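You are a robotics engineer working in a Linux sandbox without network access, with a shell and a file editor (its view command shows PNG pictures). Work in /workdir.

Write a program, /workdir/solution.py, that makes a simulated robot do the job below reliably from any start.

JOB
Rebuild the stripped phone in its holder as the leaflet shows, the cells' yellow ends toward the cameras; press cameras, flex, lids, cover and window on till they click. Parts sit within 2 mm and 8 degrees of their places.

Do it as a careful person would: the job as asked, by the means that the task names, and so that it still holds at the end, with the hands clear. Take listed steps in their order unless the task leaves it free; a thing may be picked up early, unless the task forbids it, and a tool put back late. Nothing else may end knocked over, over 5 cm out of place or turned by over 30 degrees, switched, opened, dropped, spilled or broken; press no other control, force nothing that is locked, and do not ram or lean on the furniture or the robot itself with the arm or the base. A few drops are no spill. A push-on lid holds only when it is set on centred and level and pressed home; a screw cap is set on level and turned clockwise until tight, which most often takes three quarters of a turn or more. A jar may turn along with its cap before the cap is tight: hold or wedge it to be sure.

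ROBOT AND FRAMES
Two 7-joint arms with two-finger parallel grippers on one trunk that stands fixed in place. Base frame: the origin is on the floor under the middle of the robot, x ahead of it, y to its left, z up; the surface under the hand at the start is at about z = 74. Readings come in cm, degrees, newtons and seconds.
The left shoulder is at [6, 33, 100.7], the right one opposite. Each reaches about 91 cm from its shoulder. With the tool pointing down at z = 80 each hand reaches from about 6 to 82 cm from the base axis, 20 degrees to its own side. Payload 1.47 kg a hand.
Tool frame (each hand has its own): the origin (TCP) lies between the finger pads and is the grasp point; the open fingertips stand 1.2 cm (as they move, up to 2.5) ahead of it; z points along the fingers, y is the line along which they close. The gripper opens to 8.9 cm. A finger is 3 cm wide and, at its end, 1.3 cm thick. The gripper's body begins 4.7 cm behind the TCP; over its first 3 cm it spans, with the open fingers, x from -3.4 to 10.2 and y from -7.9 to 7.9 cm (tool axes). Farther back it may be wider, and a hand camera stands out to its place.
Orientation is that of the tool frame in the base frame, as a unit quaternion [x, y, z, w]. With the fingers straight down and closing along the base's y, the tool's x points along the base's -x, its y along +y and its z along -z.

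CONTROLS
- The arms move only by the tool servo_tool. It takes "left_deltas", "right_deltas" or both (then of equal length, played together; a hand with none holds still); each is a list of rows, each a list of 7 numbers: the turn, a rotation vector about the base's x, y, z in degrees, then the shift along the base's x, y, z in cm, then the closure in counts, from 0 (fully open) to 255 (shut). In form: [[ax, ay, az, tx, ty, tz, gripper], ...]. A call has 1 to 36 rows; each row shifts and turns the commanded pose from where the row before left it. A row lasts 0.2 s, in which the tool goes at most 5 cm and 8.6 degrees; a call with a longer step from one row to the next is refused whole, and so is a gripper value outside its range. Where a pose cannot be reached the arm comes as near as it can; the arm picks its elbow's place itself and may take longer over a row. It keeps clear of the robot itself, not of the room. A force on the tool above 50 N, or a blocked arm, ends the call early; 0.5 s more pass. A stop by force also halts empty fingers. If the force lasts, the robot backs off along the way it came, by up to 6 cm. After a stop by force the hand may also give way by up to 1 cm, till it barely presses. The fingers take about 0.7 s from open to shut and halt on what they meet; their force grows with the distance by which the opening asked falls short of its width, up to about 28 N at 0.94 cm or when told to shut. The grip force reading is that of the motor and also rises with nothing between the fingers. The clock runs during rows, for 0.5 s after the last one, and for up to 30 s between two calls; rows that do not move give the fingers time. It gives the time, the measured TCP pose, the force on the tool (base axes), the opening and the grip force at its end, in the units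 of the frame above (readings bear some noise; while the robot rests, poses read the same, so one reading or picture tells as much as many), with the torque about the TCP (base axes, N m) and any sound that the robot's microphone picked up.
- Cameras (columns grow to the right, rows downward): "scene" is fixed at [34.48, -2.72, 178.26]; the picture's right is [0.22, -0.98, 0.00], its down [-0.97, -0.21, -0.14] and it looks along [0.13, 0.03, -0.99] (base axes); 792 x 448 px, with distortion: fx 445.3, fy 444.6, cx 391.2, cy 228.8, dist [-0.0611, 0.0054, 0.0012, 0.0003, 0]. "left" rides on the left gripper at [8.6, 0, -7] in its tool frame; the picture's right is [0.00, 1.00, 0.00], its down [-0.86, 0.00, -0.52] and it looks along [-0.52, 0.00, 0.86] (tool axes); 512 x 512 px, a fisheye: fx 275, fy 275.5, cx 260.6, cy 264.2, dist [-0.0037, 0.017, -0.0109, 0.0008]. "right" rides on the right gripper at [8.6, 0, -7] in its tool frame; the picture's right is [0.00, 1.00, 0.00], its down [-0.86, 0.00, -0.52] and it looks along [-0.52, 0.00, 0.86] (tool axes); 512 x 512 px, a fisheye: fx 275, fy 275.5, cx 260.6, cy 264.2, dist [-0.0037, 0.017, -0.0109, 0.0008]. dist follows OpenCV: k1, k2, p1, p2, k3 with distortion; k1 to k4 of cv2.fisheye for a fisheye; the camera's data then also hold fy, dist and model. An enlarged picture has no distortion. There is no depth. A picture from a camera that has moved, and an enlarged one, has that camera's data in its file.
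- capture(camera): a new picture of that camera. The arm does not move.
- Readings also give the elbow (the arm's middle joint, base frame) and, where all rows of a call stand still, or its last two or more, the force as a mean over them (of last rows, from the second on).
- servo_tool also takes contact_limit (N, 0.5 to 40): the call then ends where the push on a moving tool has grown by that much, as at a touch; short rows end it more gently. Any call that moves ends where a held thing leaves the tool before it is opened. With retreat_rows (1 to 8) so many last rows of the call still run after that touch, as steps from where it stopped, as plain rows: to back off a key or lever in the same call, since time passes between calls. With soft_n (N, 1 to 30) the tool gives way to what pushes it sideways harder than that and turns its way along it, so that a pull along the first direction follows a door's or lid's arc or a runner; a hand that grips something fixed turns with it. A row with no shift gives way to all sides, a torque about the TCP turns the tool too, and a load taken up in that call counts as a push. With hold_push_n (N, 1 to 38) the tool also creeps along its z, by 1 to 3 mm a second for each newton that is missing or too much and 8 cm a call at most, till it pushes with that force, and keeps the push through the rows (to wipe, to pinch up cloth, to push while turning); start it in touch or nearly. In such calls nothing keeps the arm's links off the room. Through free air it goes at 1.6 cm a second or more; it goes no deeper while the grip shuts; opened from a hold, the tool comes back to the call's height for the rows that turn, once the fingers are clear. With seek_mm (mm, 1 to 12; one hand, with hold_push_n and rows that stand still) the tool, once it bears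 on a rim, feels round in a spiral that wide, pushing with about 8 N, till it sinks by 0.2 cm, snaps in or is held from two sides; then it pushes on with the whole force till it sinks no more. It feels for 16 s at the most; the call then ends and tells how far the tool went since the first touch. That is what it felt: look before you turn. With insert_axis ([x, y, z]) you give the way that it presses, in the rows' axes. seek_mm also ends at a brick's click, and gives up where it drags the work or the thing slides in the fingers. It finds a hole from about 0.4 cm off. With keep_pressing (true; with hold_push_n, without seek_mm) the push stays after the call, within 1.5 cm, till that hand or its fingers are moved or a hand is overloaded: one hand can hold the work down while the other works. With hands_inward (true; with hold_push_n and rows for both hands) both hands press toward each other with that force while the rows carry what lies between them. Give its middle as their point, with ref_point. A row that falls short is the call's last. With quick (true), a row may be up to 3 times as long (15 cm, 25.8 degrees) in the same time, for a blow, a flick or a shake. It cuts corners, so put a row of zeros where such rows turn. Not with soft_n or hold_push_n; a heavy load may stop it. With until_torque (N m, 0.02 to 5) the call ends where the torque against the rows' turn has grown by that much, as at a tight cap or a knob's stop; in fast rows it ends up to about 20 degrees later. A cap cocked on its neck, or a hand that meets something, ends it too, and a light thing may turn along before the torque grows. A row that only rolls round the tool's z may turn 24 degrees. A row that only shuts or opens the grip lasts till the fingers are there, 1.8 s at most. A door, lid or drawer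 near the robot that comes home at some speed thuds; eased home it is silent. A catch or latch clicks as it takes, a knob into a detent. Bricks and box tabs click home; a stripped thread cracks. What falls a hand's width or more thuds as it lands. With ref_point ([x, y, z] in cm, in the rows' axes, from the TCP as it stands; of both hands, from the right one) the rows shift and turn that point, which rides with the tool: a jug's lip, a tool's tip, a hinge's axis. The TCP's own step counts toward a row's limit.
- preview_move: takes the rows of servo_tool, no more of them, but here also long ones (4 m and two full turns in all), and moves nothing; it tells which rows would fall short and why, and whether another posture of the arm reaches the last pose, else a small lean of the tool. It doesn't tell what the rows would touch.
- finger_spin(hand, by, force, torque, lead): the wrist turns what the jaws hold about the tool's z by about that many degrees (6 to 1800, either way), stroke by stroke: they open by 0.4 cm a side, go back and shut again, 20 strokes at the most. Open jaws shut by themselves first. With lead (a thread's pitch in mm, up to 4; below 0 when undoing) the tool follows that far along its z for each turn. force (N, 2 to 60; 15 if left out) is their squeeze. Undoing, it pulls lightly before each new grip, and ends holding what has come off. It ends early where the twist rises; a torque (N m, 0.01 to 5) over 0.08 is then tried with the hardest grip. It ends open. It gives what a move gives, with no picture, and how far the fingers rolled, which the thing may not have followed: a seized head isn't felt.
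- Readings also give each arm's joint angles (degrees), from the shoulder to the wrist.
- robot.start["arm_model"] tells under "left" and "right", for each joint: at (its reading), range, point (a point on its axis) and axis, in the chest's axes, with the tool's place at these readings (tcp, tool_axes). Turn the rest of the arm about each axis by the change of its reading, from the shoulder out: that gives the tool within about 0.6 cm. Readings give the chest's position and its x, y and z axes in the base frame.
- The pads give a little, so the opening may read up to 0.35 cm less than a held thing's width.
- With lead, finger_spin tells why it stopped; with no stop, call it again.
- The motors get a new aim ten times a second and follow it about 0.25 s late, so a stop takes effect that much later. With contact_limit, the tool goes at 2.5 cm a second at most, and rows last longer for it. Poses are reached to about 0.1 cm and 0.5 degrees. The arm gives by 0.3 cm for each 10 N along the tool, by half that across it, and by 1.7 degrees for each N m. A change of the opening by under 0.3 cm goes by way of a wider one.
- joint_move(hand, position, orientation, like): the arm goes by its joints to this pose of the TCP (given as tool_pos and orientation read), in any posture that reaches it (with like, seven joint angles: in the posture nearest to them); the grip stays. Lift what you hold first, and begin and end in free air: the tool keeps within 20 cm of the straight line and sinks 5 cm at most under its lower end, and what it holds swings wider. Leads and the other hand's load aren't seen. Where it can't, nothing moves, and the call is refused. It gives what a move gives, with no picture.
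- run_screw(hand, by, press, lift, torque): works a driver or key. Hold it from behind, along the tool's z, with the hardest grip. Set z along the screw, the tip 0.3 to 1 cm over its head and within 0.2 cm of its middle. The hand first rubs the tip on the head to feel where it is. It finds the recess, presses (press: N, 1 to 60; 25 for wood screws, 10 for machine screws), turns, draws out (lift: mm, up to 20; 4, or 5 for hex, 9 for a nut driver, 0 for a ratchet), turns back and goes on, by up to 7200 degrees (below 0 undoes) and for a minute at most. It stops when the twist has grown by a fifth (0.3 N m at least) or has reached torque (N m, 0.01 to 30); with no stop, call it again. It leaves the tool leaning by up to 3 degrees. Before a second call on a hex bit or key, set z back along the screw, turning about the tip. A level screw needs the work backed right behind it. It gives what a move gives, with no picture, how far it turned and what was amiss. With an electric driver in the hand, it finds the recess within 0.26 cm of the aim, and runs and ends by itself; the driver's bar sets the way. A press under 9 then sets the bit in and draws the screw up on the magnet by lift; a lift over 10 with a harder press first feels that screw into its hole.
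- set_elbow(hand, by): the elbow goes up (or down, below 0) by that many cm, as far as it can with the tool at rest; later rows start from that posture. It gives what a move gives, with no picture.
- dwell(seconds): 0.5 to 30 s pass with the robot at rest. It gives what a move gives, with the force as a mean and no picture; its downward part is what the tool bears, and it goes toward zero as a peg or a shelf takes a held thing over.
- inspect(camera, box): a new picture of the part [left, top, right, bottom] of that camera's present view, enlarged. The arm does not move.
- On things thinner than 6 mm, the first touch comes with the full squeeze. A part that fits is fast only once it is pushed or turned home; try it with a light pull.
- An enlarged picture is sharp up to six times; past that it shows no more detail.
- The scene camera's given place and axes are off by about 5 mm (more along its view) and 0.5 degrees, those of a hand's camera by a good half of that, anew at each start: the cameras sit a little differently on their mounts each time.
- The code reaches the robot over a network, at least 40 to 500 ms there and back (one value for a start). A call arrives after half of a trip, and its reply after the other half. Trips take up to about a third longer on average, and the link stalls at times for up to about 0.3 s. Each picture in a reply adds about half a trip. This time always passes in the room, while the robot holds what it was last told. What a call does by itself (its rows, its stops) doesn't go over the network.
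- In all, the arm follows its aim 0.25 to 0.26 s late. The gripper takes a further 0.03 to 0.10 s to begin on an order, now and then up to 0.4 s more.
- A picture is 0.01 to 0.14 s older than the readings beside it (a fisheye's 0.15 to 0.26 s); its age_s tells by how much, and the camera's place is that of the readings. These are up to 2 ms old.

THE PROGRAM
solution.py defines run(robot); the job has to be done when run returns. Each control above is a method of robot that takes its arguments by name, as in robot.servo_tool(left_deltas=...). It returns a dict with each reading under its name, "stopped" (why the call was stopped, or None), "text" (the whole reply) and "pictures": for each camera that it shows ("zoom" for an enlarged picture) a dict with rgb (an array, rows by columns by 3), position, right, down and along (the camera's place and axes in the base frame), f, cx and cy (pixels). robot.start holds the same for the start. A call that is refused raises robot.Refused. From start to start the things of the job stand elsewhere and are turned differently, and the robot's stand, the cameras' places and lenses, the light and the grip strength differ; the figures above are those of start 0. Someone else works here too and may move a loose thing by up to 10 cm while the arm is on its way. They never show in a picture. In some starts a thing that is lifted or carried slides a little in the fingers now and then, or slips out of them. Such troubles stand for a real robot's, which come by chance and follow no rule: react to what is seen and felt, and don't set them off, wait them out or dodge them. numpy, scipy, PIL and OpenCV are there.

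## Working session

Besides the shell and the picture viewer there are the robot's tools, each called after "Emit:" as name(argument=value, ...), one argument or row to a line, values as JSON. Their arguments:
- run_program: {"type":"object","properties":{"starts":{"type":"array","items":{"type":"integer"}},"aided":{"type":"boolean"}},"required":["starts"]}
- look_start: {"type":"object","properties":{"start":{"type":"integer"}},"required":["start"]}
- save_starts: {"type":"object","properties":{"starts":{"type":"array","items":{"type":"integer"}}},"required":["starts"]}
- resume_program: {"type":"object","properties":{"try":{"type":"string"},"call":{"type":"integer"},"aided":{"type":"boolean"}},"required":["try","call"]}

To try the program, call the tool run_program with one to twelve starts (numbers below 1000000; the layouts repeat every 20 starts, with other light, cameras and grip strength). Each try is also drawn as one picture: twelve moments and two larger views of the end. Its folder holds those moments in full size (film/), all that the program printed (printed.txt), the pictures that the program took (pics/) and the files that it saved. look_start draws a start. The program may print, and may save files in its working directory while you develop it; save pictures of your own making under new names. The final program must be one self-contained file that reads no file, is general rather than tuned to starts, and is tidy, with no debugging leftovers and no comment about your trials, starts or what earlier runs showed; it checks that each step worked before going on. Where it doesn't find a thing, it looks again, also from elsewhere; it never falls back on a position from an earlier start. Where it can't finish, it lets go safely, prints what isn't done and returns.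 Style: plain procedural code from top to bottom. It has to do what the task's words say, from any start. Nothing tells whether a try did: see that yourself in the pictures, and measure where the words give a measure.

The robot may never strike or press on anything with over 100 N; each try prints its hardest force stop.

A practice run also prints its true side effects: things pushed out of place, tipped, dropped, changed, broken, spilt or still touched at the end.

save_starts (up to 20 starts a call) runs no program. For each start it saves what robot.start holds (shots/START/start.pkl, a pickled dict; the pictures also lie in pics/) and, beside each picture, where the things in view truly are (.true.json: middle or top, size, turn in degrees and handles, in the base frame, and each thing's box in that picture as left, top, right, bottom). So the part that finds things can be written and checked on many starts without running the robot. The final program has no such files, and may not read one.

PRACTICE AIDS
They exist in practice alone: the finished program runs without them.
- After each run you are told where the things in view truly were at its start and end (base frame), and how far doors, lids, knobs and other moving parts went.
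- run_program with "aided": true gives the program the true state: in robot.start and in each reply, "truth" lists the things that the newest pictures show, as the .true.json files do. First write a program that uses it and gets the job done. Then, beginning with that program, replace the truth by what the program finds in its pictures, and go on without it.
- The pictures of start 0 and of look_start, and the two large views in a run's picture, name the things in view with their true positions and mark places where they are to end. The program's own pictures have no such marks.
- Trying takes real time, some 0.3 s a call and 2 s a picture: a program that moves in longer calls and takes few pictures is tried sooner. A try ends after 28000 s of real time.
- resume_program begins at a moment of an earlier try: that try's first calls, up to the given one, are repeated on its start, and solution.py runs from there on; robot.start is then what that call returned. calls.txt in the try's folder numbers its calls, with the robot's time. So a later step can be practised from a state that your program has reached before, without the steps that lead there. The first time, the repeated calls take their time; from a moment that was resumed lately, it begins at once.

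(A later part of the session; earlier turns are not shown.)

```bash
cd /workdir && cat src/f_arm.py
```

```text
# ---------------------------------------------------------------------------------------------
# The arms
# ---------------------------------------------------------------------------------------------
# A hand's pose is its tool's, turned so that z points up and the camera sits at -x. The fingers
# close along y.

FLIP = np.diag([-1.0, 1.0, -1.0, 1.0])
CAMERA = FLIP @ pose_at((8.6, 0, -7), axes=turn((0, -31.16, 0)) @ turn((0, 0, 90)))
SHOULDER = np.array([6.0, 33.0, 100.7])
UPPER_ARM, FOREARM, WRIST_OUT, WRIST_UP = 29.77, 35.12, 7.6, 24.7
ELBOW_OFFSETS = (10.16, 22.91)      # the second and fourth joints' zeros against straight links
OPENING, FINGER_WIDTH, FINGER_THICKNESS = 8.89, 3.0, 1.3


def tip_drop(width):
    """How far the fingertips stand below the hand's origin: they swing on links."""
    return np.sqrt(5.5 ** 2 - (width / 2 - 0.9) ** 2) - 3.0


def finger_solids(pose, width):
    """Boxes round the fingers, as far as they hide things from the hand's camera."""
    blocks = [(0, side * (width / 2 + thick / 2 + 0.03), 3.1, thick, 0, rise - tip_drop(width), 3.0, None)
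              for side in (-1, 1) for thick, rise in ((0.9, 0.05), (1.4, 1.5), (3.0, 3.5))]
    return solids_of(blocks, pose)


def tool_pose(reply, name):
    axes = Rotation.from_quat(reply[name + "_orientation"]).as_matrix()
    return pose_at(reply[name + "_tool_pos"], axes=axes) @ FLIP


def new_hand(start, name):
    return dict(name=name, side=1 if name == "left" else -1, aim=tool_pose(start, name), asked=OPENING,
                reading=start, lens=start["pictures"][name], mount=CAMERA, gain=np.ones(3, np.float32))


def angle_about(axis, start, end):
    return np.degrees(np.arctan2(axis @ np.cross(start, end), start @ end))


def posture(hand, pose):
    """The joint angles that bring the hand to the pose with the elbow straight up from the line
    between shoulder and wrist. None where the pose is out of reach."""
    side, back = hand["side"], pose[:3, 2]
    forearm = flange = apply(pose, UP * WRIST_UP) - SHOULDER * (1, side, 1)
    for _ in range(1 if back[2] > 0.999 else 4):
        offset = unit(forearm - back * (forearm @ back))
        x, y, z = flange - WRIST_OUT * offset
        heading, out, span = np.arctan2(y, x), np.hypot(x, y), np.linalg.norm((x, y, z))
        if out < 14 or span > UPPER_ARM + FOREARM - 0.8:
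            return None
        lift = np.arctan2(out, z) - np.arccos((UPPER_ARM ** 2 + span ** 2 - FOREARM ** 2) / (2 * UPPER_ARM * span))
        bend = np.pi - np.arccos((UPPER_ARM ** 2 + FOREARM ** 2 - span ** 2) / (2 * UPPER_ARM * FOREARM))
        second, fourth = np.degrees(lift) - ELBOW_OFFSETS[0], np.degrees(bend) + ELBOW_OFFSETS[1]
        pitch = np.radians(second + fourth)
        forearm = np.array([np.sin(pitch) * np.cos(heading), np.sin(pitch) * np.sin(heading), np.cos(pitch)])
    fifth = angle_about(forearm, np.array([-np.sin(heading), np.cos(heading), 0]), np.cross(back, offset))
    seventh = angle_about(back, -offset, pose[:3, 0])
    return np.array([-side * np.degrees(heading), second, 0, fourth, -side * fifth, np.degrees(np.arccos(-back @ forearm)), side * seventh])


def elbow_clear(job, hand, joints):
    """Whether the elbow keeps off the wall on the right at all of these joint angles."""
    first, second = np.radians(np.transpose(joints)[:2])
    y = hand["side"] * (SHOULDER[1] - UPPER_ARM * np.sin(second + np.radians(ELBOW_OFFSETS[0])) * np.sin(first))
    return np.min(y) > job["holder"][1, 3] - 35.3


def within_reach(job, hand, pose):
    """Whether the arm gets there without a wrung wrist, and without the elbow, the hand or the
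    camera standing out toward the wall on the right or the leaflet behind the work."""
    joints = posture(hand, pose)
    if joints is None or abs(joints[6]) > 160 + tilt_of(pose) / 6 or not elbow_clear(job, hand, joints):
        return False
    if tilt_of(pose) > 15 and joints[3] > 168:
        return False
    camera, place = apply(pose, CAMERA[:3, 3]) - job["holder"][:3, 3], (pose - job["holder"])[:3, 3]
    return camera[0] < max(21, place[0] + 3 + tilt_of(pose) / 15) and min(camera[1], place[1] - 3) > -40


def touched(reply):
    return "row's line" in str(reply["stopped"])


def width_of(hand):
    return hand["reading"][hand["name"] + "_width"]


def arrived(job, hand, reply, goal):
    """Count the clicks, less the pops that undo them, and note where the hand is now aimed: after
    a touch, on the line it followed."""
    heard = str(reply.get("heard"))
    job["clicks"] += heard.count("snap") + heard.count("click") - heard.count("pop")
    read = tool_pose(reply, hand["name"])
    if touched(reply):
        way = unit((goal - hand["aim"])[:3, 3])
        goal = shifted(goal, way * (way @ (read - goal)[:3, 3]))
    elif reply["stopped"]:
        goal = read
    hand.update(reading=reply, aim=goal)
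    return reply


def move(job, hand, goal=None, width=None, step=3.0, rest=1, wait=0, **options):
    """Go straight to the goal and ask the fingers for the width; wait and rest are the rows that
    stand still before and after."""
    goal = hand["aim"] if goal is None else goal
    before = 255 * (1 - hand["asked"] / OPENING)
    hand["asked"] = hand["asked"] if width is None else float(np.clip(width, 0, OPENING))
    closure = 255 * (1 - hand["asked"] / OPENING)
    change = np.r_[turn_of(goal @ inverse(hand["aim"])), goal[:3, 3] - hand["aim"][:3, 3]]
    count = int(np.clip(np.ceil(max(np.linalg.norm(change[:3]) / 6, np.linalg.norm(change[3:]) / step)), 1, 36 - rest - wait))
    still = [0.0] * 6
    rows = [[*still, before]] * wait + [[*(change / count).tolist(), closure]] * count + [[*still, closure]] * rest
    reply = job["robot"].servo_tool(**{hand["name"] + "_deltas": rows}, **options)
    return arrived(job, hand, reply, goal)


def swing(job, hand, goal):
    """Go to the goal by the joints. Gives why the hand did not get there, if it did not."""
    try:
        reply = job["robot"].joint_move(
            hand=hand["name"], position=goal[:3, 3].tolist(), like=posture(hand, goal).tolist(),
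            orientation=Rotation.from_matrix((goal @ FLIP)[:3, :3]).as_quat().tolist())
    except job["robot"].Refused as refusal:
        return str(refusal)
    return arrived(job, hand, reply, goal)["stopped"]


def at_height(pose, z):
    return shifted(pose, UP * (z - pose[2, 3]))


def travel_height(job):
    """The height of the hand at which what it holds clears the phone."""
    return job["holder"][2, 3] + 5.0


def upright(pose):
    return pose_at(pose[:3, 3], yaw_of(pose))


def leaning(pose, lean):
    """The pose leaning about the line along which the fingers close; above zero, away from the camera."""
    return pose @ pose_at(NONE, axes=turn((0, lean, 0)))


def stages(start, end):
    """Poses on the straight way to the end, some 20 degrees apart."""
    vector = turn_of(end @ inverse(start))
    shares = np.linspace(0, 1, 2 + int(np.linalg.norm(vector) / 24))[1:]
    return [pose_at((start + share * (end - start))[:3, 3], axes=turn(share * vector) @ start[:3, :3]) for share in shares]


def lean_to(job, hand, goal):
    """Change the hand's lean stage by stage, so that the elbow stays in its place. Gives why it
    stopped, if it did."""
    for pose in stages(hand["aim"], goal):
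        stopped = posture(hand, pose) is not None and swing(job, hand, pose)
        if stopped:
            return stopped


def rise(job, hand, width=None):
    """Lift the hand to the travel height, and there stand it up if it leans far."""
    stopped = None
    if hand["aim"][2, 3] < travel_height(job) - 1.0 or width is not None:
        stopped = move(job, hand, at_height(hand["aim"], max(travel_height(job), hand["aim"][2, 3])), width, rest=0)["stopped"]
    return lean_to(job, hand, upright(hand["aim"])) if tilt_of(hand["aim"]) > 30 else stopped


def park(job, hand):
    """Lift the hand and put it aside, out of the other's way."""
    if job["busy"] is hand:
        job["busy"] = None
        rise(job, hand)
        swing(job, hand, inner_pose(job, hand, shifted(hand["aim"], UP * 3)))
    swing(job, hand, pose_at((32, 58, 104), 180) if hand["side"] > 0 else pose_at((45, -34, 104), -90))


def inner_pose(job, hand, pose):
    """The nearest pose in the open middle of the table, with the arm half stretched and the wrist
    turned about the same."""
    middle, shoulder = job["holder"][:2, 3], SHOULDER[:2] * (1, hand["side"])
    out = np.clip(pose[:2, 3], middle + (-50, -26), middle + (10, 28)) - shoulder
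    place = shoulder + unit(out) * np.clip(np.linalg.norm(out), 40, 64)
    inner = pose_at(np.r_[place, pose[2, 3]], yaw_of(pose))
    there, here = posture(hand, inner), posture(hand, pose)
    roll = here[6] if here is not None and abs(here[6]) > 110 else there[6]
    return inner @ pose_at(NONE, hand["side"] * wrap(roll - there[6]))


def travel(job, hand, goal):
    """Bring the hand through free air to the goal: by way of the middle of the table where the
    wrist has far to turn or the elbow would swing out. Gives why it stopped, if it did."""
    if tilt_of(goal) > 30:
        return travel(job, hand, upright(goal)) or lean_to(job, hand, goal)
    if job["busy"] not in (None, hand):
        park(job, job["busy"])
    job["busy"] = hand
    stopped = rise(job, hand)
    if stopped:
        return stopped
    legs, here, there = [goal], posture(hand, hand["aim"]), posture(hand, goal)
    if here is None or abs(here[6] - there[6]) > 45 or not elbow_clear(job, hand, np.linspace(here, there, 9)):
        legs = [inner_pose(job, hand, hand["aim"]), inner_pose(job, hand, goal), goal]
    for leg in legs:
        near = np.linalg.norm(leg[:3, 3] - goal[:3, 3]) < 1 or np.linalg.norm(leg[:3, 3] - hand["aim"][:3, 3]) < 1
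        if leg is goal or not near:
            stopped = swing(job, hand, leg)
            if stopped:
                return stopped


def picture_of(job, hand, box):
    """An enlarged view from the hand's camera."""
    picture = job["robot"].inspect(camera=hand["name"], box=[int(v) for v in box])["pictures"]["zoom"]
    axes = Rotation.from_matrix(np.transpose([picture[k] for k in ("right", "down", "along")])).as_matrix()
    told, read = pose_at(picture["position"], axes=axes) @ inverse(CAMERA), tool_pose(hand["reading"], hand["name"])
    pose = pose_at((told + read)[:3, 3] / 2, axes=turn(turn_of(told @ inverse(read)) / 2) @ read[:3, :3])
    return dict(rgb=picture["rgb"] * hand["gain"], pose=pose @ hand["mount"], f=picture["f"], hand=pose,
                centre=np.array([picture["cx"], picture["cy"]]), fingers=finger_solids(pose, width_of(hand)))


def look_at(job, hand, middle, radius):
    """An enlarged view of what lies within the radius of a point."""
    lens, size = hand["lens"], hand["lens"]["rgb"].shape[0]
    x, y, z = apply(inverse(hand["aim"] @ hand["mount"]), middle)
    off = np.hypot(x, y) + 1e-6
    pixel = np.array([lens["cx"], lens["cy"]]) + lens["f"] * np.arctan2(off, z) * np.array([x, y]) / off
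    half = int(np.clip(lens["f"] * np.arctan2(radius, np.hypot(off, z)), 42, 150))
    corner = np.clip(pixel - half, 0, size - 2 * half).astype(int)
    return picture_of(job, hand, (*corner, *(corner + 2 * half)))
```

```bash
cd /workdir && cat src/g_look.py
```

```text
# ---------------------------------------------------------------------------------------------
# Looking about
# ---------------------------------------------------------------------------------------------
# The job is a dict: robot, hands, the busy hand, the holder's pose, the seats that are filled, the
# parts that were lost, the grips that failed, and the loose things seen so far, each a dict of
# name, pose and score.

OVERVIEW_BOX, FINGERS_BOX = (130, 40, 390, 300), (112, 140, 412, 440)
SURVEY_RADIUS = 11.5
DRAB = ("black", "silver", "white")     # colours that the holder has too
RASTER = np.moveaxis(np.mgrid[-8.2:8.2:0.05, -5.3:5.3:0.05, 0.4:0.5][..., 0], 0, -1)


def finger_edges():
    """The outline of the open fingers as the hand's camera sees it, in the hand's frame."""
    lines = [((1.4, 4.417, 1.9), (1.4, 4.417, -0.8), (1, -1, 0), 14), ((1, 4.445, -1.058), (-1, 4.445, -1.058), (0, -1, -1), 12),
             ((-1.5, 4.85, -1.036), (-1.5, 5.15, -1.036), (-1, 0, -1), 6), ((-1.5, 5.2, 0.2), (-1.5, 5.2, -0.9), (-1, 1, 0), 10)]
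    rows = []
    for side in (1, -1):
        for *vectors, count in lines:
            start, end, out = np.array(vectors, float) * (1, side, 1)
            rows += [[point, unit(end - start), unit(out), unit(CAMERA[:3, 3]), NONE, unit(np.ones(3))]
                     for point in np.linspace(start, end, count)]
    return np.array(rows)


def table_level(job):
    return job["holder"][2, 3] - FLOOR_HEIGHT


def seat_pose(job, seat):
    return job["holder"] @ pose_at(SEATS[seat][1])


def part_of(thing):
    return PART_OF.get(thing["name"], thing["name"])


def middle_of(thing):
    return apply(thing["pose"], UP * MODELS[thing["name"]]["height"] / 2)


def phone_solids(job, grow=0.0):
    return [solid for seat in job["filled"] for solid in solids_of(SHAPES[SEATS[seat][0]], seat_pose(job, seat), grow)]


def balance(hand, views):
    """Set the camera's gain so that the table, which fills most of the views, has its usual colour."""
    gain = (TABLE_COLOUR / np.median([np.median(view["rgb"][::4, ::4], (0, 1)) for view in views], 0)).astype(np.float32)
    hand["gain"] = hand["gain"] * gain
    for view in views:
        view["rgb"] *= gain


def holder_in(view, z, low, high):
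    """The holder's pose in the view and the share of its edges that show there."""
    model = MODELS["holder"]
    rough = [match for plan in busy_plans(view, z, low, high) for match in rough_poses(plan, "holder", count=2)]
    fits = [fit([view], model["edges"], model["blocks"], pose @ pose_at(NONE, yaw), (1, 1, 1, 0.5, 0.5, 10), (0.5, 0.3, 0.2, 0.1))
            for _, pose in sorted(rough, key=lambda match: -match[0])[:3] for yaw in (0, 180)]
    return max(fits, key=lambda found: found[1], default=(None, 0.0))


def find_holder(job, hand):
    """Look down from high up, from one place after another, till the holder shows."""
    for x, y in ((44, 7), (56, 7), (44, 22), (56, 20), (44, -8)):
        swing(job, hand, pose_at((x, y * hand["side"], 104), 180))
        job["busy"] = hand
        view = picture_of(job, hand, OVERVIEW_BOX)
        balance(hand, [view])
        pose, share = holder_in(view, 74 + FLOOR_HEIGHT, np.array([15, -50]), np.array([85, 50]))
        if share > 0.7:
            return pose_at(pose[:3, 3], yaw_of(pose))
    raise RuntimeError("the holder was not found")


def calibrate(job, hand):
    """Measure how the camera sits on the hand: its tilt from the level phone, its place from the
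    fingers. Gives the holder's pose as this hand sees it."""
    model, fingers = MODELS["holder"], finger_edges()
    walls = np.concatenate([FLOOR_EDGES, *WALLS.values()])
    mounts, seen = [], []
    for yaw in (45, 135, -135, -45, 90, 180, 0, -90):
        pose = pose_at(job["holder"][:3, 3] + UP * 7.4, hand["side"] * yaw) @ pose_at((5, 0, 0))
        if len(mounts) == 2 or not within_reach(job, hand, pose) or travel(job, hand, pose):
            continue
        move(job, hand, width=OPENING)
        view = picture_of(job, hand, OVERVIEW_BOX)
        holder, _ = holder_in(view, job["holder"][2, 3], job["holder"][:2, 3] - 12, job["holder"][:2, 3] + 12)
        if holder is None:
            continue
        holder, share = fit([view], walls, model["blocks"], holder, (1, 1, 1, 1, 1, 3), (0.08, 0.05, 0.04, 0.03))
        level = turn(np.degrees(np.cross(holder[:3, 2], UP)))
        camera = inverse(view["hand"]) @ pose_at(view["pose"][:3, 3], axes=level @ view["pose"][:3, :3])
        own = dict(picture_of(job, hand, FINGERS_BOX), pose=camera, fingers=[])
        off, fingers_share = fit([own], fingers, [], np.eye(4), (0.5, 0.5, 0.5, 0.08, 0.08, 0.4), (1.0, 0.6, 0.3, 0.15, 0.08, 0.04, 0.03))
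        if min(share, fingers_share) > 0.7:
            mounts.append(inverse(off) @ camera)
            seen.append((view["hand"], inverse(view["pose"]) @ holder))
    if not mounts:
        raise RuntimeError(f"the {hand['name']} camera could not be calibrated")
    hand["mount"] = mean_pose(mounts)
    return [pose @ hand["mount"] @ holder for pose, holder in seen]


def mean_pose(poses):
    axes = Rotation.from_matrix([pose[:3, :3] for pose in poses]).mean().as_matrix()
    return pose_at(np.mean([pose[:3, 3] for pose in poses], 0), axes=axes)


def overhead(job, point, hands):
    """One of the hands, its pose and the point on the table, as a list, for a view down on that
    point: from straight above, or else from as far out as the leaflet and the arm allow."""
    middle, point = job["holder"][:3, 3], np.r_[point[:2], table_level(job)]
    for back in (0, 6, 12, 18):
        eye = np.array([point[0] - back, point[1], middle[2] + 17.4])
        poses = [pose_at(eye, yaw) @ pose_at((8.6, 0, 0)) for yaw in ((90, 270) if back else (0, 90, 180, 270))]
        poses.sort(key=lambda pose: np.linalg.norm(pose[:2, 3] - middle[:2] + (3, 0)))
        choices = [(hand, pose, point) for hand in hands for pose in poses if within_reach(job, hand, pose)]
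        if choices and eye[0] < middle[0] + 19:
            return choices[:1]
    return []


def nearer_first(job, point):
    return sorted(job["hands"], key=lambda hand: -hand["side"] * point[1])


def grid_views(job, xs=(16, 2, -12)):
    """A hand, its pose and a point for each view of a grid that covers the table round the holder."""
    places = [(x, y, 0) for row, y in enumerate((-34, -18, -2, 14, 28)) for x in xs[::1 - 2 * (row % 2)]]
    return [choice for point in job["holder"][:3, 3] + places for choice in overhead(job, point, nearer_first(job, point))]


def wanted(job):
    """The names of the parts that are not in the phone yet, as often as they occur."""
    return [name for seat, (name, _) in SEATS.items() if seat not in job["filled"]]


def missing(job):
    return job["lost"] & {*wanted(job)}


def plausible(job, view, thing):
    """Whether a sighting may be of a part, and not of the table's front edge, the other kit on the
    left or a drawing on the leaflet. Toward those it has to be the surer, and have table round it."""
    middle, radius = middle_of(thing), MODELS[thing["name"]]["radius"]
    x, y, _ = middle - job["holder"][:3, 3]
    if x < 19 and y < 35:
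        return x > -18.7
    ring = middle + (radius + 0.8) * turn(np.arange(0, 360, 15)[:, None] * UP)[:, 0]
    colours = colour_index(sample(view["rgb"], project(view, ring)[0][None]))
    least = 0.3 if x < 25.5 and y < 37 else 0.5
    if thing["name"] != part_of(thing) and (x > 25.5 or y > 35):
        return False
    return thing["score"] > least and LIKENESS[list(COLOURS).index("table"), colours].mean() > 90


def ways_of(job, part):
    """The shapes in which to look for a part: once it is lost, it may lie on any face."""
    return [part, *FALLEN[part]] if part in job["lost"] else [part]


def sightings(view, plans, name, level, tilts, doubt):
    """The few things in the plans that look most like the shape with its foot at about the level."""
    model = MODELS[name]
    rough = [match for plan in plans for match in rough_poses(plan, name, tilts, count=3 if len(plans) == 1 else 2)]
    for merit, pose in sorted(rough, key=lambda match: -match[0])[:3]:
        sight = view["pose"][:3, 3] - pose[:3, 3]
        pose = shifted(pose, sight * (level - pose[2, 3]) / sight[2])
        pose, share = track([view], name, pose, doubt, FINE[:3] * max(1, model["size"] / 2.5))
        yield dict(name=name, pose=pose, score=share * np.sqrt(merit * colour_match(view, model, pose)))


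def things_on_table(job, view):
    """Whatever looks like one of the wanted parts on the table, in a view from overhead. Any
    patch of about its size may be a lost part."""
    middle, table = job["holder"][:3, 3], table_level(job)
    plans = list(busy_plans(view, table + 0.5, middle[:2] - (22, 46), middle[:2] + (38, 42)))
    names = {name for part in (*wanted(job), "rest") for name in ways_of(job, part)}
    things = [thing for name in names for thing in sightings(view, plans, name, table, (0,), (1, 1, 0.3, 2, 2, 20))]
    things += [dict(name=part, pose=on_table(job, pose_at(plan["middle"])), score=0.4) for part in missing(job) for plan in plans
               if 0 < max(plan["seen"].shape) * plan["pitch"] - 1.4 * MODELS[part]["radius"] < MODELS[part]["radius"] + 3
               and plan["middle"][0] < middle[0] + 20 and -38 < plan["middle"][1] - middle[1] < 34]
    return [thing for thing in things if plausible(job, view, thing)]


def things_on_phone(job, view):
    """Whatever looks like a lost part on the phone or its holder, in a view from overhead."""
    level = job["holder"][:3, 3] + UP * 0.2
    if not in_picture(view, project(view, level)[0], -100):
        return []
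    plans = [plan_round(view, level + UP * 0.6, np.array([10.0, 7.0]))]
    return [thing for part in missing(job) for name in ways_of(job, part)
            for thing in sightings(view, plans, name, level[2], (0, 18), (1, 1, 0.7, 8, 8, 20))]


def is_fitted(job, thing):
    """Whether the sighting is of a part that already sits in the phone."""
    return any(SEATS[seat][0] == part_of(thing) and np.linalg.norm((seat_pose(job, seat) - thing["pose"])[:2, 3]) < 1.2
               and abs(wrap(yaw_of(thing["pose"]) - yaw_of(job["holder"]), 180)) < 10 for seat in job["filled"])


def on_holder(job, thing):
    x, y, _ = np.abs(apply(inverse(job["holder"]), middle_of(thing)))
    return (x < 8.2 and y < 3.8) or (x < 0.8 and y < 7.2) or thing["pose"][2, 3] > table_level(job) + 1.5


def discount(job, thing):
    """By how much to doubt a sighting where the holder, or for a lost part another thing, is."""
    if part_of(thing) not in job["lost"]:
        return 0.5 if on_holder(job, thing) else 1.0
    known = [other for other in believed(job) if other["score"] > 0.45 and part_of(other) not in missing(job)]
    return 0.35 if on_holder(job, thing) or any(covers(other, middle_of(thing), 0.3) for other in known) else 1.0


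def remember(job, views):
    """Add what the views show to what is known, best first, each thing once."""
    things = [thing for view in views for thing in things_on_table(job, view) + things_on_phone(job, view)]
    things = [dict(thing, score=thing["score"] * discount(job, thing)) for thing in things if not is_fitted(job, thing)]
    things, job["loose"] = job["loose"] + [thing for thing in things if thing["score"] > 0.15], []
    for thing in sorted(things, key=lambda thing: -thing["score"]):
        if not any(part_of(other) == part_of(thing) and covers(other, middle_of(thing), 0.3) for other in job["loose"]):
            job["loose"].append(thing)


def covers(thing, point, margin=0.0):
    """Whether the thing lies over or under the point."""
    flat = pose_at(middle_of(thing), yaw_of(thing["pose"]))
    return depth_in(SHAPES[thing["name"]][0], apply(inverse(flat), point)) > -margin


def believed(job):
    """The sightings that best account for the parts: no more of a kind than there are, and none
    that is only a poorer reading of another."""
    left, chosen = wanted(job) + ["rest"], []
    for second_round in (False, True):
        for thing in job["loose"]:
            shared = any(covers(other, middle_of(thing)) for other in chosen)
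            if part_of(thing) in left and not any(other is thing for other in chosen) and (second_round or not shared):
                left.remove(part_of(thing))
                chosen.append(thing)
    return chosen


def others(job, thing):
    return [other for other in job["loose"] if other is not thing]


def forget(job, thing):
    job["loose"] = others(job, thing)


def survey(job):
    """Look over the whole table, first with the busy hand and then with the other."""
    for hand in sorted(job["hands"], key=lambda hand: hand is not job["busy"]):
        own = [(pose, point) for chosen, pose, point in grid_views(job) if chosen is hand][::hand["side"]]
        views = [look_at(job, hand, point, SURVEY_RADIUS) for pose, point in own if not travel(job, hand, pose)]
        if views:
            balance(hand, views)
        remember(job, views)


def glance(job, hand, pose, point):
    if not travel(job, hand, pose):
        remember(job, [look_at(job, hand, point, SURVEY_RADIUS)])


def look_for(job, part, point):
    """Look down on the place where the part was lost or left to fall."""
    job["lost"].add(part)
    job["missed"] = point
    for choice in overhead(job, point, nearer_first(job, point)):
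        glance(job, *choice)


def holder_view(job, hand, pose):
    """A view of the holder from the pose overhead, with its colours at the points of the raster."""
    travel(job, hand, pose)
    view = look_at(job, hand, job["holder"][:3, 3], SURVEY_RADIUS)
    colours = sample(view["rgb"], project(view, apply(job["holder"], RASTER))[0])
    return dict(view, raster=cv2.GaussianBlur(colours, (0, 0), 1.2))


def note_holder(job):
    """Keep a picture of the holder as it is now, to tell later what has fallen on it."""
    hands = sorted(job["hands"], key=lambda hand: hand is not job["busy"])
    hand, pose, _ = overhead(job, job["holder"][:3, 3], hands)[0]
    job["noted"] = hand, pose, holder_view(job, hand, pose)["raster"]


def changed_patches(before, now):
    """Where two pictures of the holder differ by more than a shift, brightness and glare: patches,
    each as its points in the phone's frame, the largest first."""
    now, points, near = now[8:-8, 8:-8], RASTER[8:-8, 8:-8], np.ones((3, 3), np.uint8)
    column, row = cv2.minMaxLoc(cv2.matchTemplate(before, now, cv2.TM_CCOEFF_NORMED))[3]
    before = before[row:row + now.shape[0], column:column + now.shape[1]]
    before, now = np.minimum((before, now * np.median(before / (now + 1), (0, 1))), 215)
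    change = np.maximum(now - cv2.dilate(before, near), cv2.erode(before, near) - now).max(2)
    changed = ndimage.binary_opening(change > 30, near)
    labels, count = ndimage.label(ndimage.binary_dilation(changed, iterations=12))
    patches = [points[changed & (labels == index + 1)] for index in range(count)]
    return sorted((patch for patch in patches if len(patch) > 60), key=len, reverse=True)


def track(views, name, pose, doubt, reaches=FINE):
    """Fit a part's edges from a near guess."""
    return fit(views, MODELS[name]["edges"], SHAPES[name], pose, doubt, reaches)


def recognise(job, views, name, pose, doubt, reaches):
    """Fit a shape from a near guess. Its score asks for its edges and its colours, and that it is
    not sunk in the table or the phone."""
    model = MODELS[name]
    pose, _ = track(views, name, pose, doubt, reaches)
    pose, share = fit_among(views, model["edges"], SHAPES[name], pose, doubt, (), grid((-0.15, 0, 0.15), (-0.15, 0, 0.15)))
    colours = min(1.0, 2.5 * np.mean([colour_match(view, model, pose) for view in views]))
    points = apply(pose, model["spots"][model["spots"][:, 2] > model["height"] - 0.01]) - UP * 0.08
    sunk = hidden(points, points + UP, solids_of(SHAPES["holder"] + FIXTURES, job["holder"]) + phone_solids(job)).mean()
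    possible = pose[2, 3] > table_level(job) - 0.45 and tilt_of(pose) < (42 if PART_OF[name] in job["lost"] else 60)
    return pose, share * colours * (1 - sunk) * possible


def lying_flat(job, view, name, middle):
    """The best fit of the shape as lying flat on the table near the point."""
    model = MODELS[name]
    plan = plan_round(view, np.r_[middle[:2], table_level(job) + model["height"]], model["radius"] + 1.5)
    fits = [recognise(job, [view], name, pose, (1, 1, 0.12, 0.4, 0.4, 20), FINE[:3] * max(1, model["size"] / 2.5))
            for _, pose in rough_poses(plan, name, count=2)]
    return max(fits, key=lambda found: found[1], default=(pose_at(middle), 0.0))


def explained(change, name, pose):
    """The share of a changed patch that the shape covers at the pose; all of it if there is none."""
    return covers(dict(name=name, pose=pose), change["patch"], 0.6).mean() if change else 1.0


def along_sight(views, name, pose, eye):
    """The pose moved toward the eye or away from it, to where the views bear it out best."""
    starts = [shifted(pose, unit(eye - pose[:3, 3]) * along) for along in np.arange(-2.1, 2.2, 0.3)]
    return max(starts, key=lambda start: track(views, name, start, np.full(6, 0.01), (0.15,))[1])


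def lying_anyhow(job, views, name, middle, guess, change):
    """The best fit of the shape at any height and tilt, in views from different sides. The view in
    which a change was seen only suggests poses."""
    model = MODELS[name]
    reaches, doubt = FINE[:3] * max(1, model["size"] / 2.5), (1, 1, 1, 15, 15, 20)
    tilts = (0, 18, 35, 50) if model["radius"] < 2.5 else (0, 12, 24, 36) if PART_OF[name] in job["lost"] else (0, 12)
    fits = [recognise(job, views, name, guess, doubt, (0.3, *reaches))]
    for view in views + ([change] if change else []):
        rough = rough_poses(plan_round(view, middle + UP * 0.4, model["radius"] + 1.5), name, tilts, count=6)
        matches = [pose for _, pose in sorted(rough, key=lambda match: -match[0] * explained(change, name, match[1]))[:2]]
        poses = [track([view], name, pose, doubt, reaches)[0] for pose in matches]
        if change and matches:
            poses += [matches[0], track([view], name, upright(matches[0]), (1, 1, 1, 1, 1, 20), (0.4, 0.3, *reaches))[0]]
        fits += [recognise(job, views, name, along_sight(views, name, pose, view["pose"][:3, 3]), doubt, (0.25, *reaches)) for pose in poses]
    fits = [(pose, score * min(1.0, 1.4 * explained(change, name, pose))) for pose, score in fits]
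    return max(fits, key=lambda found: found[1])


def evidence(views, name, pose, score):
    """By how many edges and colours a fit is borne out more than not: a marked face beats a plain one."""
    model = MODELS[name]
    edges = sum(len(visible_edges(view, model["edges"], pose, SHAPES[name], ())) for view in views)
    return (score - 0.5) * edges * np.sqrt(len({*model["colours"]}))


def highest_corner(name, pose):
    """How high the highest corner of a shape's foot is."""
    return pose[2, 3] + np.abs(pose[2, :2]) @ SHAPES[name][0][2:4] / 2


def is_flat(job, pose):
    return abs(pose[2, 3] - table_level(job)) < 0.25 and tilt_of(pose) < 2.5


def on_table(job, pose):
    return pose_at(np.r_[pose[:2, 3], table_level(job)], yaw_of(pose))


def viewpoints(job, hand, point):
    """Poses at the travel height from which the hand's camera sees the point past open fingers."""
    level = np.r_[point[:2], travel_height(job)]
    poses = [pose_at(level, yaw_of(hand["aim"]) + yaw) @ pose_at((ahead, 0, 0))
             for ahead in (0, 8, -5) for yaw in (0, 90, -90, 45, -45, 135, -135, 180)]
    farthest = max(point[0], job["holder"][0, 3] + 19) + 0.5
    return [pose for pose in poses if pose[0, 3] < farthest and within_reach(job, hand, pose)]


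def second_view(job, hand, first, point, radius):
    """A view of the point from another side than the first, as a list; empty if there is none."""
    for pose in viewpoints(job, hand, point):
        if np.linalg.norm(apply(pose, CAMERA[:3, 3]) - first["pose"][:3, 3]) > 7 and not travel(job, hand, pose):
            return [look_at(job, hand, point, radius)]
    return []


def is_another(job, views, name, pose, score):
    """Whether the fit takes up the room of a fitted part, or of a loose one that the views bear out better."""
    thing = dict(name=name, pose=pose)
    rivals = [other for other in believed(job) if part_of(other) not in (PART_OF[name], "rest")
              and top_under(middle_of(thing)[None], solids_of(SHAPES[other["name"]], other["pose"]), 0.0) > pose[2, 3] + 0.2]
    return is_fitted(job, thing) or any(
        recognise(job, views, other["name"], other["pose"], (1, 1, 0.3, 3, 3, 20), (0.3, *FINE[:3]))[1] > score for other in rivals)


def measure(job, hand, thing):
    """Measure the thing from where the hand is, and from a second side unless it plainly lies
    flat on the table. Gives whether it is there; if not, it is forgotten."""
    if hand["asked"] < OPENING:
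        move(job, hand, width=OPENING)
    part, middle, change = part_of(thing), middle_of(thing), thing.pop("change", None)
    radius = 1.15 * MODELS[part]["radius"] + 1.5
    views = [look_at(job, hand, middle, radius)]
    fits = {name: lying_flat(job, views[0], name, middle) for name in ways_of(job, part)}
    if len(fits) > 1 or fits[part][1] < 0.78 or not is_flat(job, fits[part][0]) or crowded(job, thing):
        views += second_view(job, hand, views[0], middle, radius)
        fits = {name: lying_anyhow(job, views, name, middle, guess, change) for name, (guess, _) in fits.items()}
    least = {name: 0.45 if name == part else 0.65 if SHAPES[name][0][7] in DRAB else 0.53 for name in fits}
    names = [name for name, (pose, score) in fits.items() if score > least[name] and not is_another(job, views, name, pose, score)]
    if not names:
        forget(job, thing)
        return False
    name = max(names, key=lambda name: evidence(views, name, *fits[name]))
    pose, score = fits[name]
    thing.update(name=name, pose=pose, score=1 + score)
    thing["flat"] = is_flat(job, pose) or (highest_corner(name, pose) < table_level(job) + 0.45 and not crowded(job, thing))
    if thing["flat"]:
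        thing["pose"] = on_table(job, pose)
    remember(job, [])
    return True


def footprint(thing, margin):
    """Points round the thing's outline as seen from above, at a margin from it."""
    _, _, length, width, radius = SHAPES[thing["name"]][0][:5]
    points = [point for point, _ in outline(length + 2 * margin, width + 2 * margin, radius + margin, 0.3)]
    return apply(pose_at(middle_of(thing), yaw_of(thing["pose"])), points)


def obstacles(job, but=None):
    solids = solids_of(SHAPES["holder"] + FIXTURES, job["holder"]) + phone_solids(job)
    for thing in believed(job):
        if thing is not but:
            solids += solids_of(SHAPES[thing["name"]], thing["pose"], 0.05)
    return solids


def crowded(job, thing):
    """Whether the thing is so near another that one may lie on the other."""
    points = np.r_[footprint(thing, 0.3), [middle_of(thing)]]
    return top_under(points, obstacles(job, thing), 0.0) > 0


def sight_phone(job, view, solids):
    """The phone's pose in a close view, from its holder, its empty pockets and its parts."""
    edges = [HOLDER_EDGES] + [walls for seat, walls in WALLS.items() if seat not in job["filled"]]
    for seat in job["filled"]:
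        placed = moved_edges(MODELS[SEATS[seat][0]]["edges"], pose_at(SEATS[seat][1]))
        edges.append(placed[placed[:, 0, 2] > 0.4])
    edges, solids = np.concatenate(edges), phone_solids(job, -0.02) + solids
    doubt, fits = (0.1, 0.1, 0.07, 0.08, 0.08, 0.08), []
    for far in (0.13, 0.28):
        shifts = grid((-far, 0, far), (-far, 0, far)) @ view["pose"][:3, :3].T
        fits.append(fit_among([view], edges, SHAPES["holder"], job["holder"], doubt, solids, shifts))
        if fits[-1][1] > 0.65:
            break
    return max(fits, key=lambda found: found[1])
```

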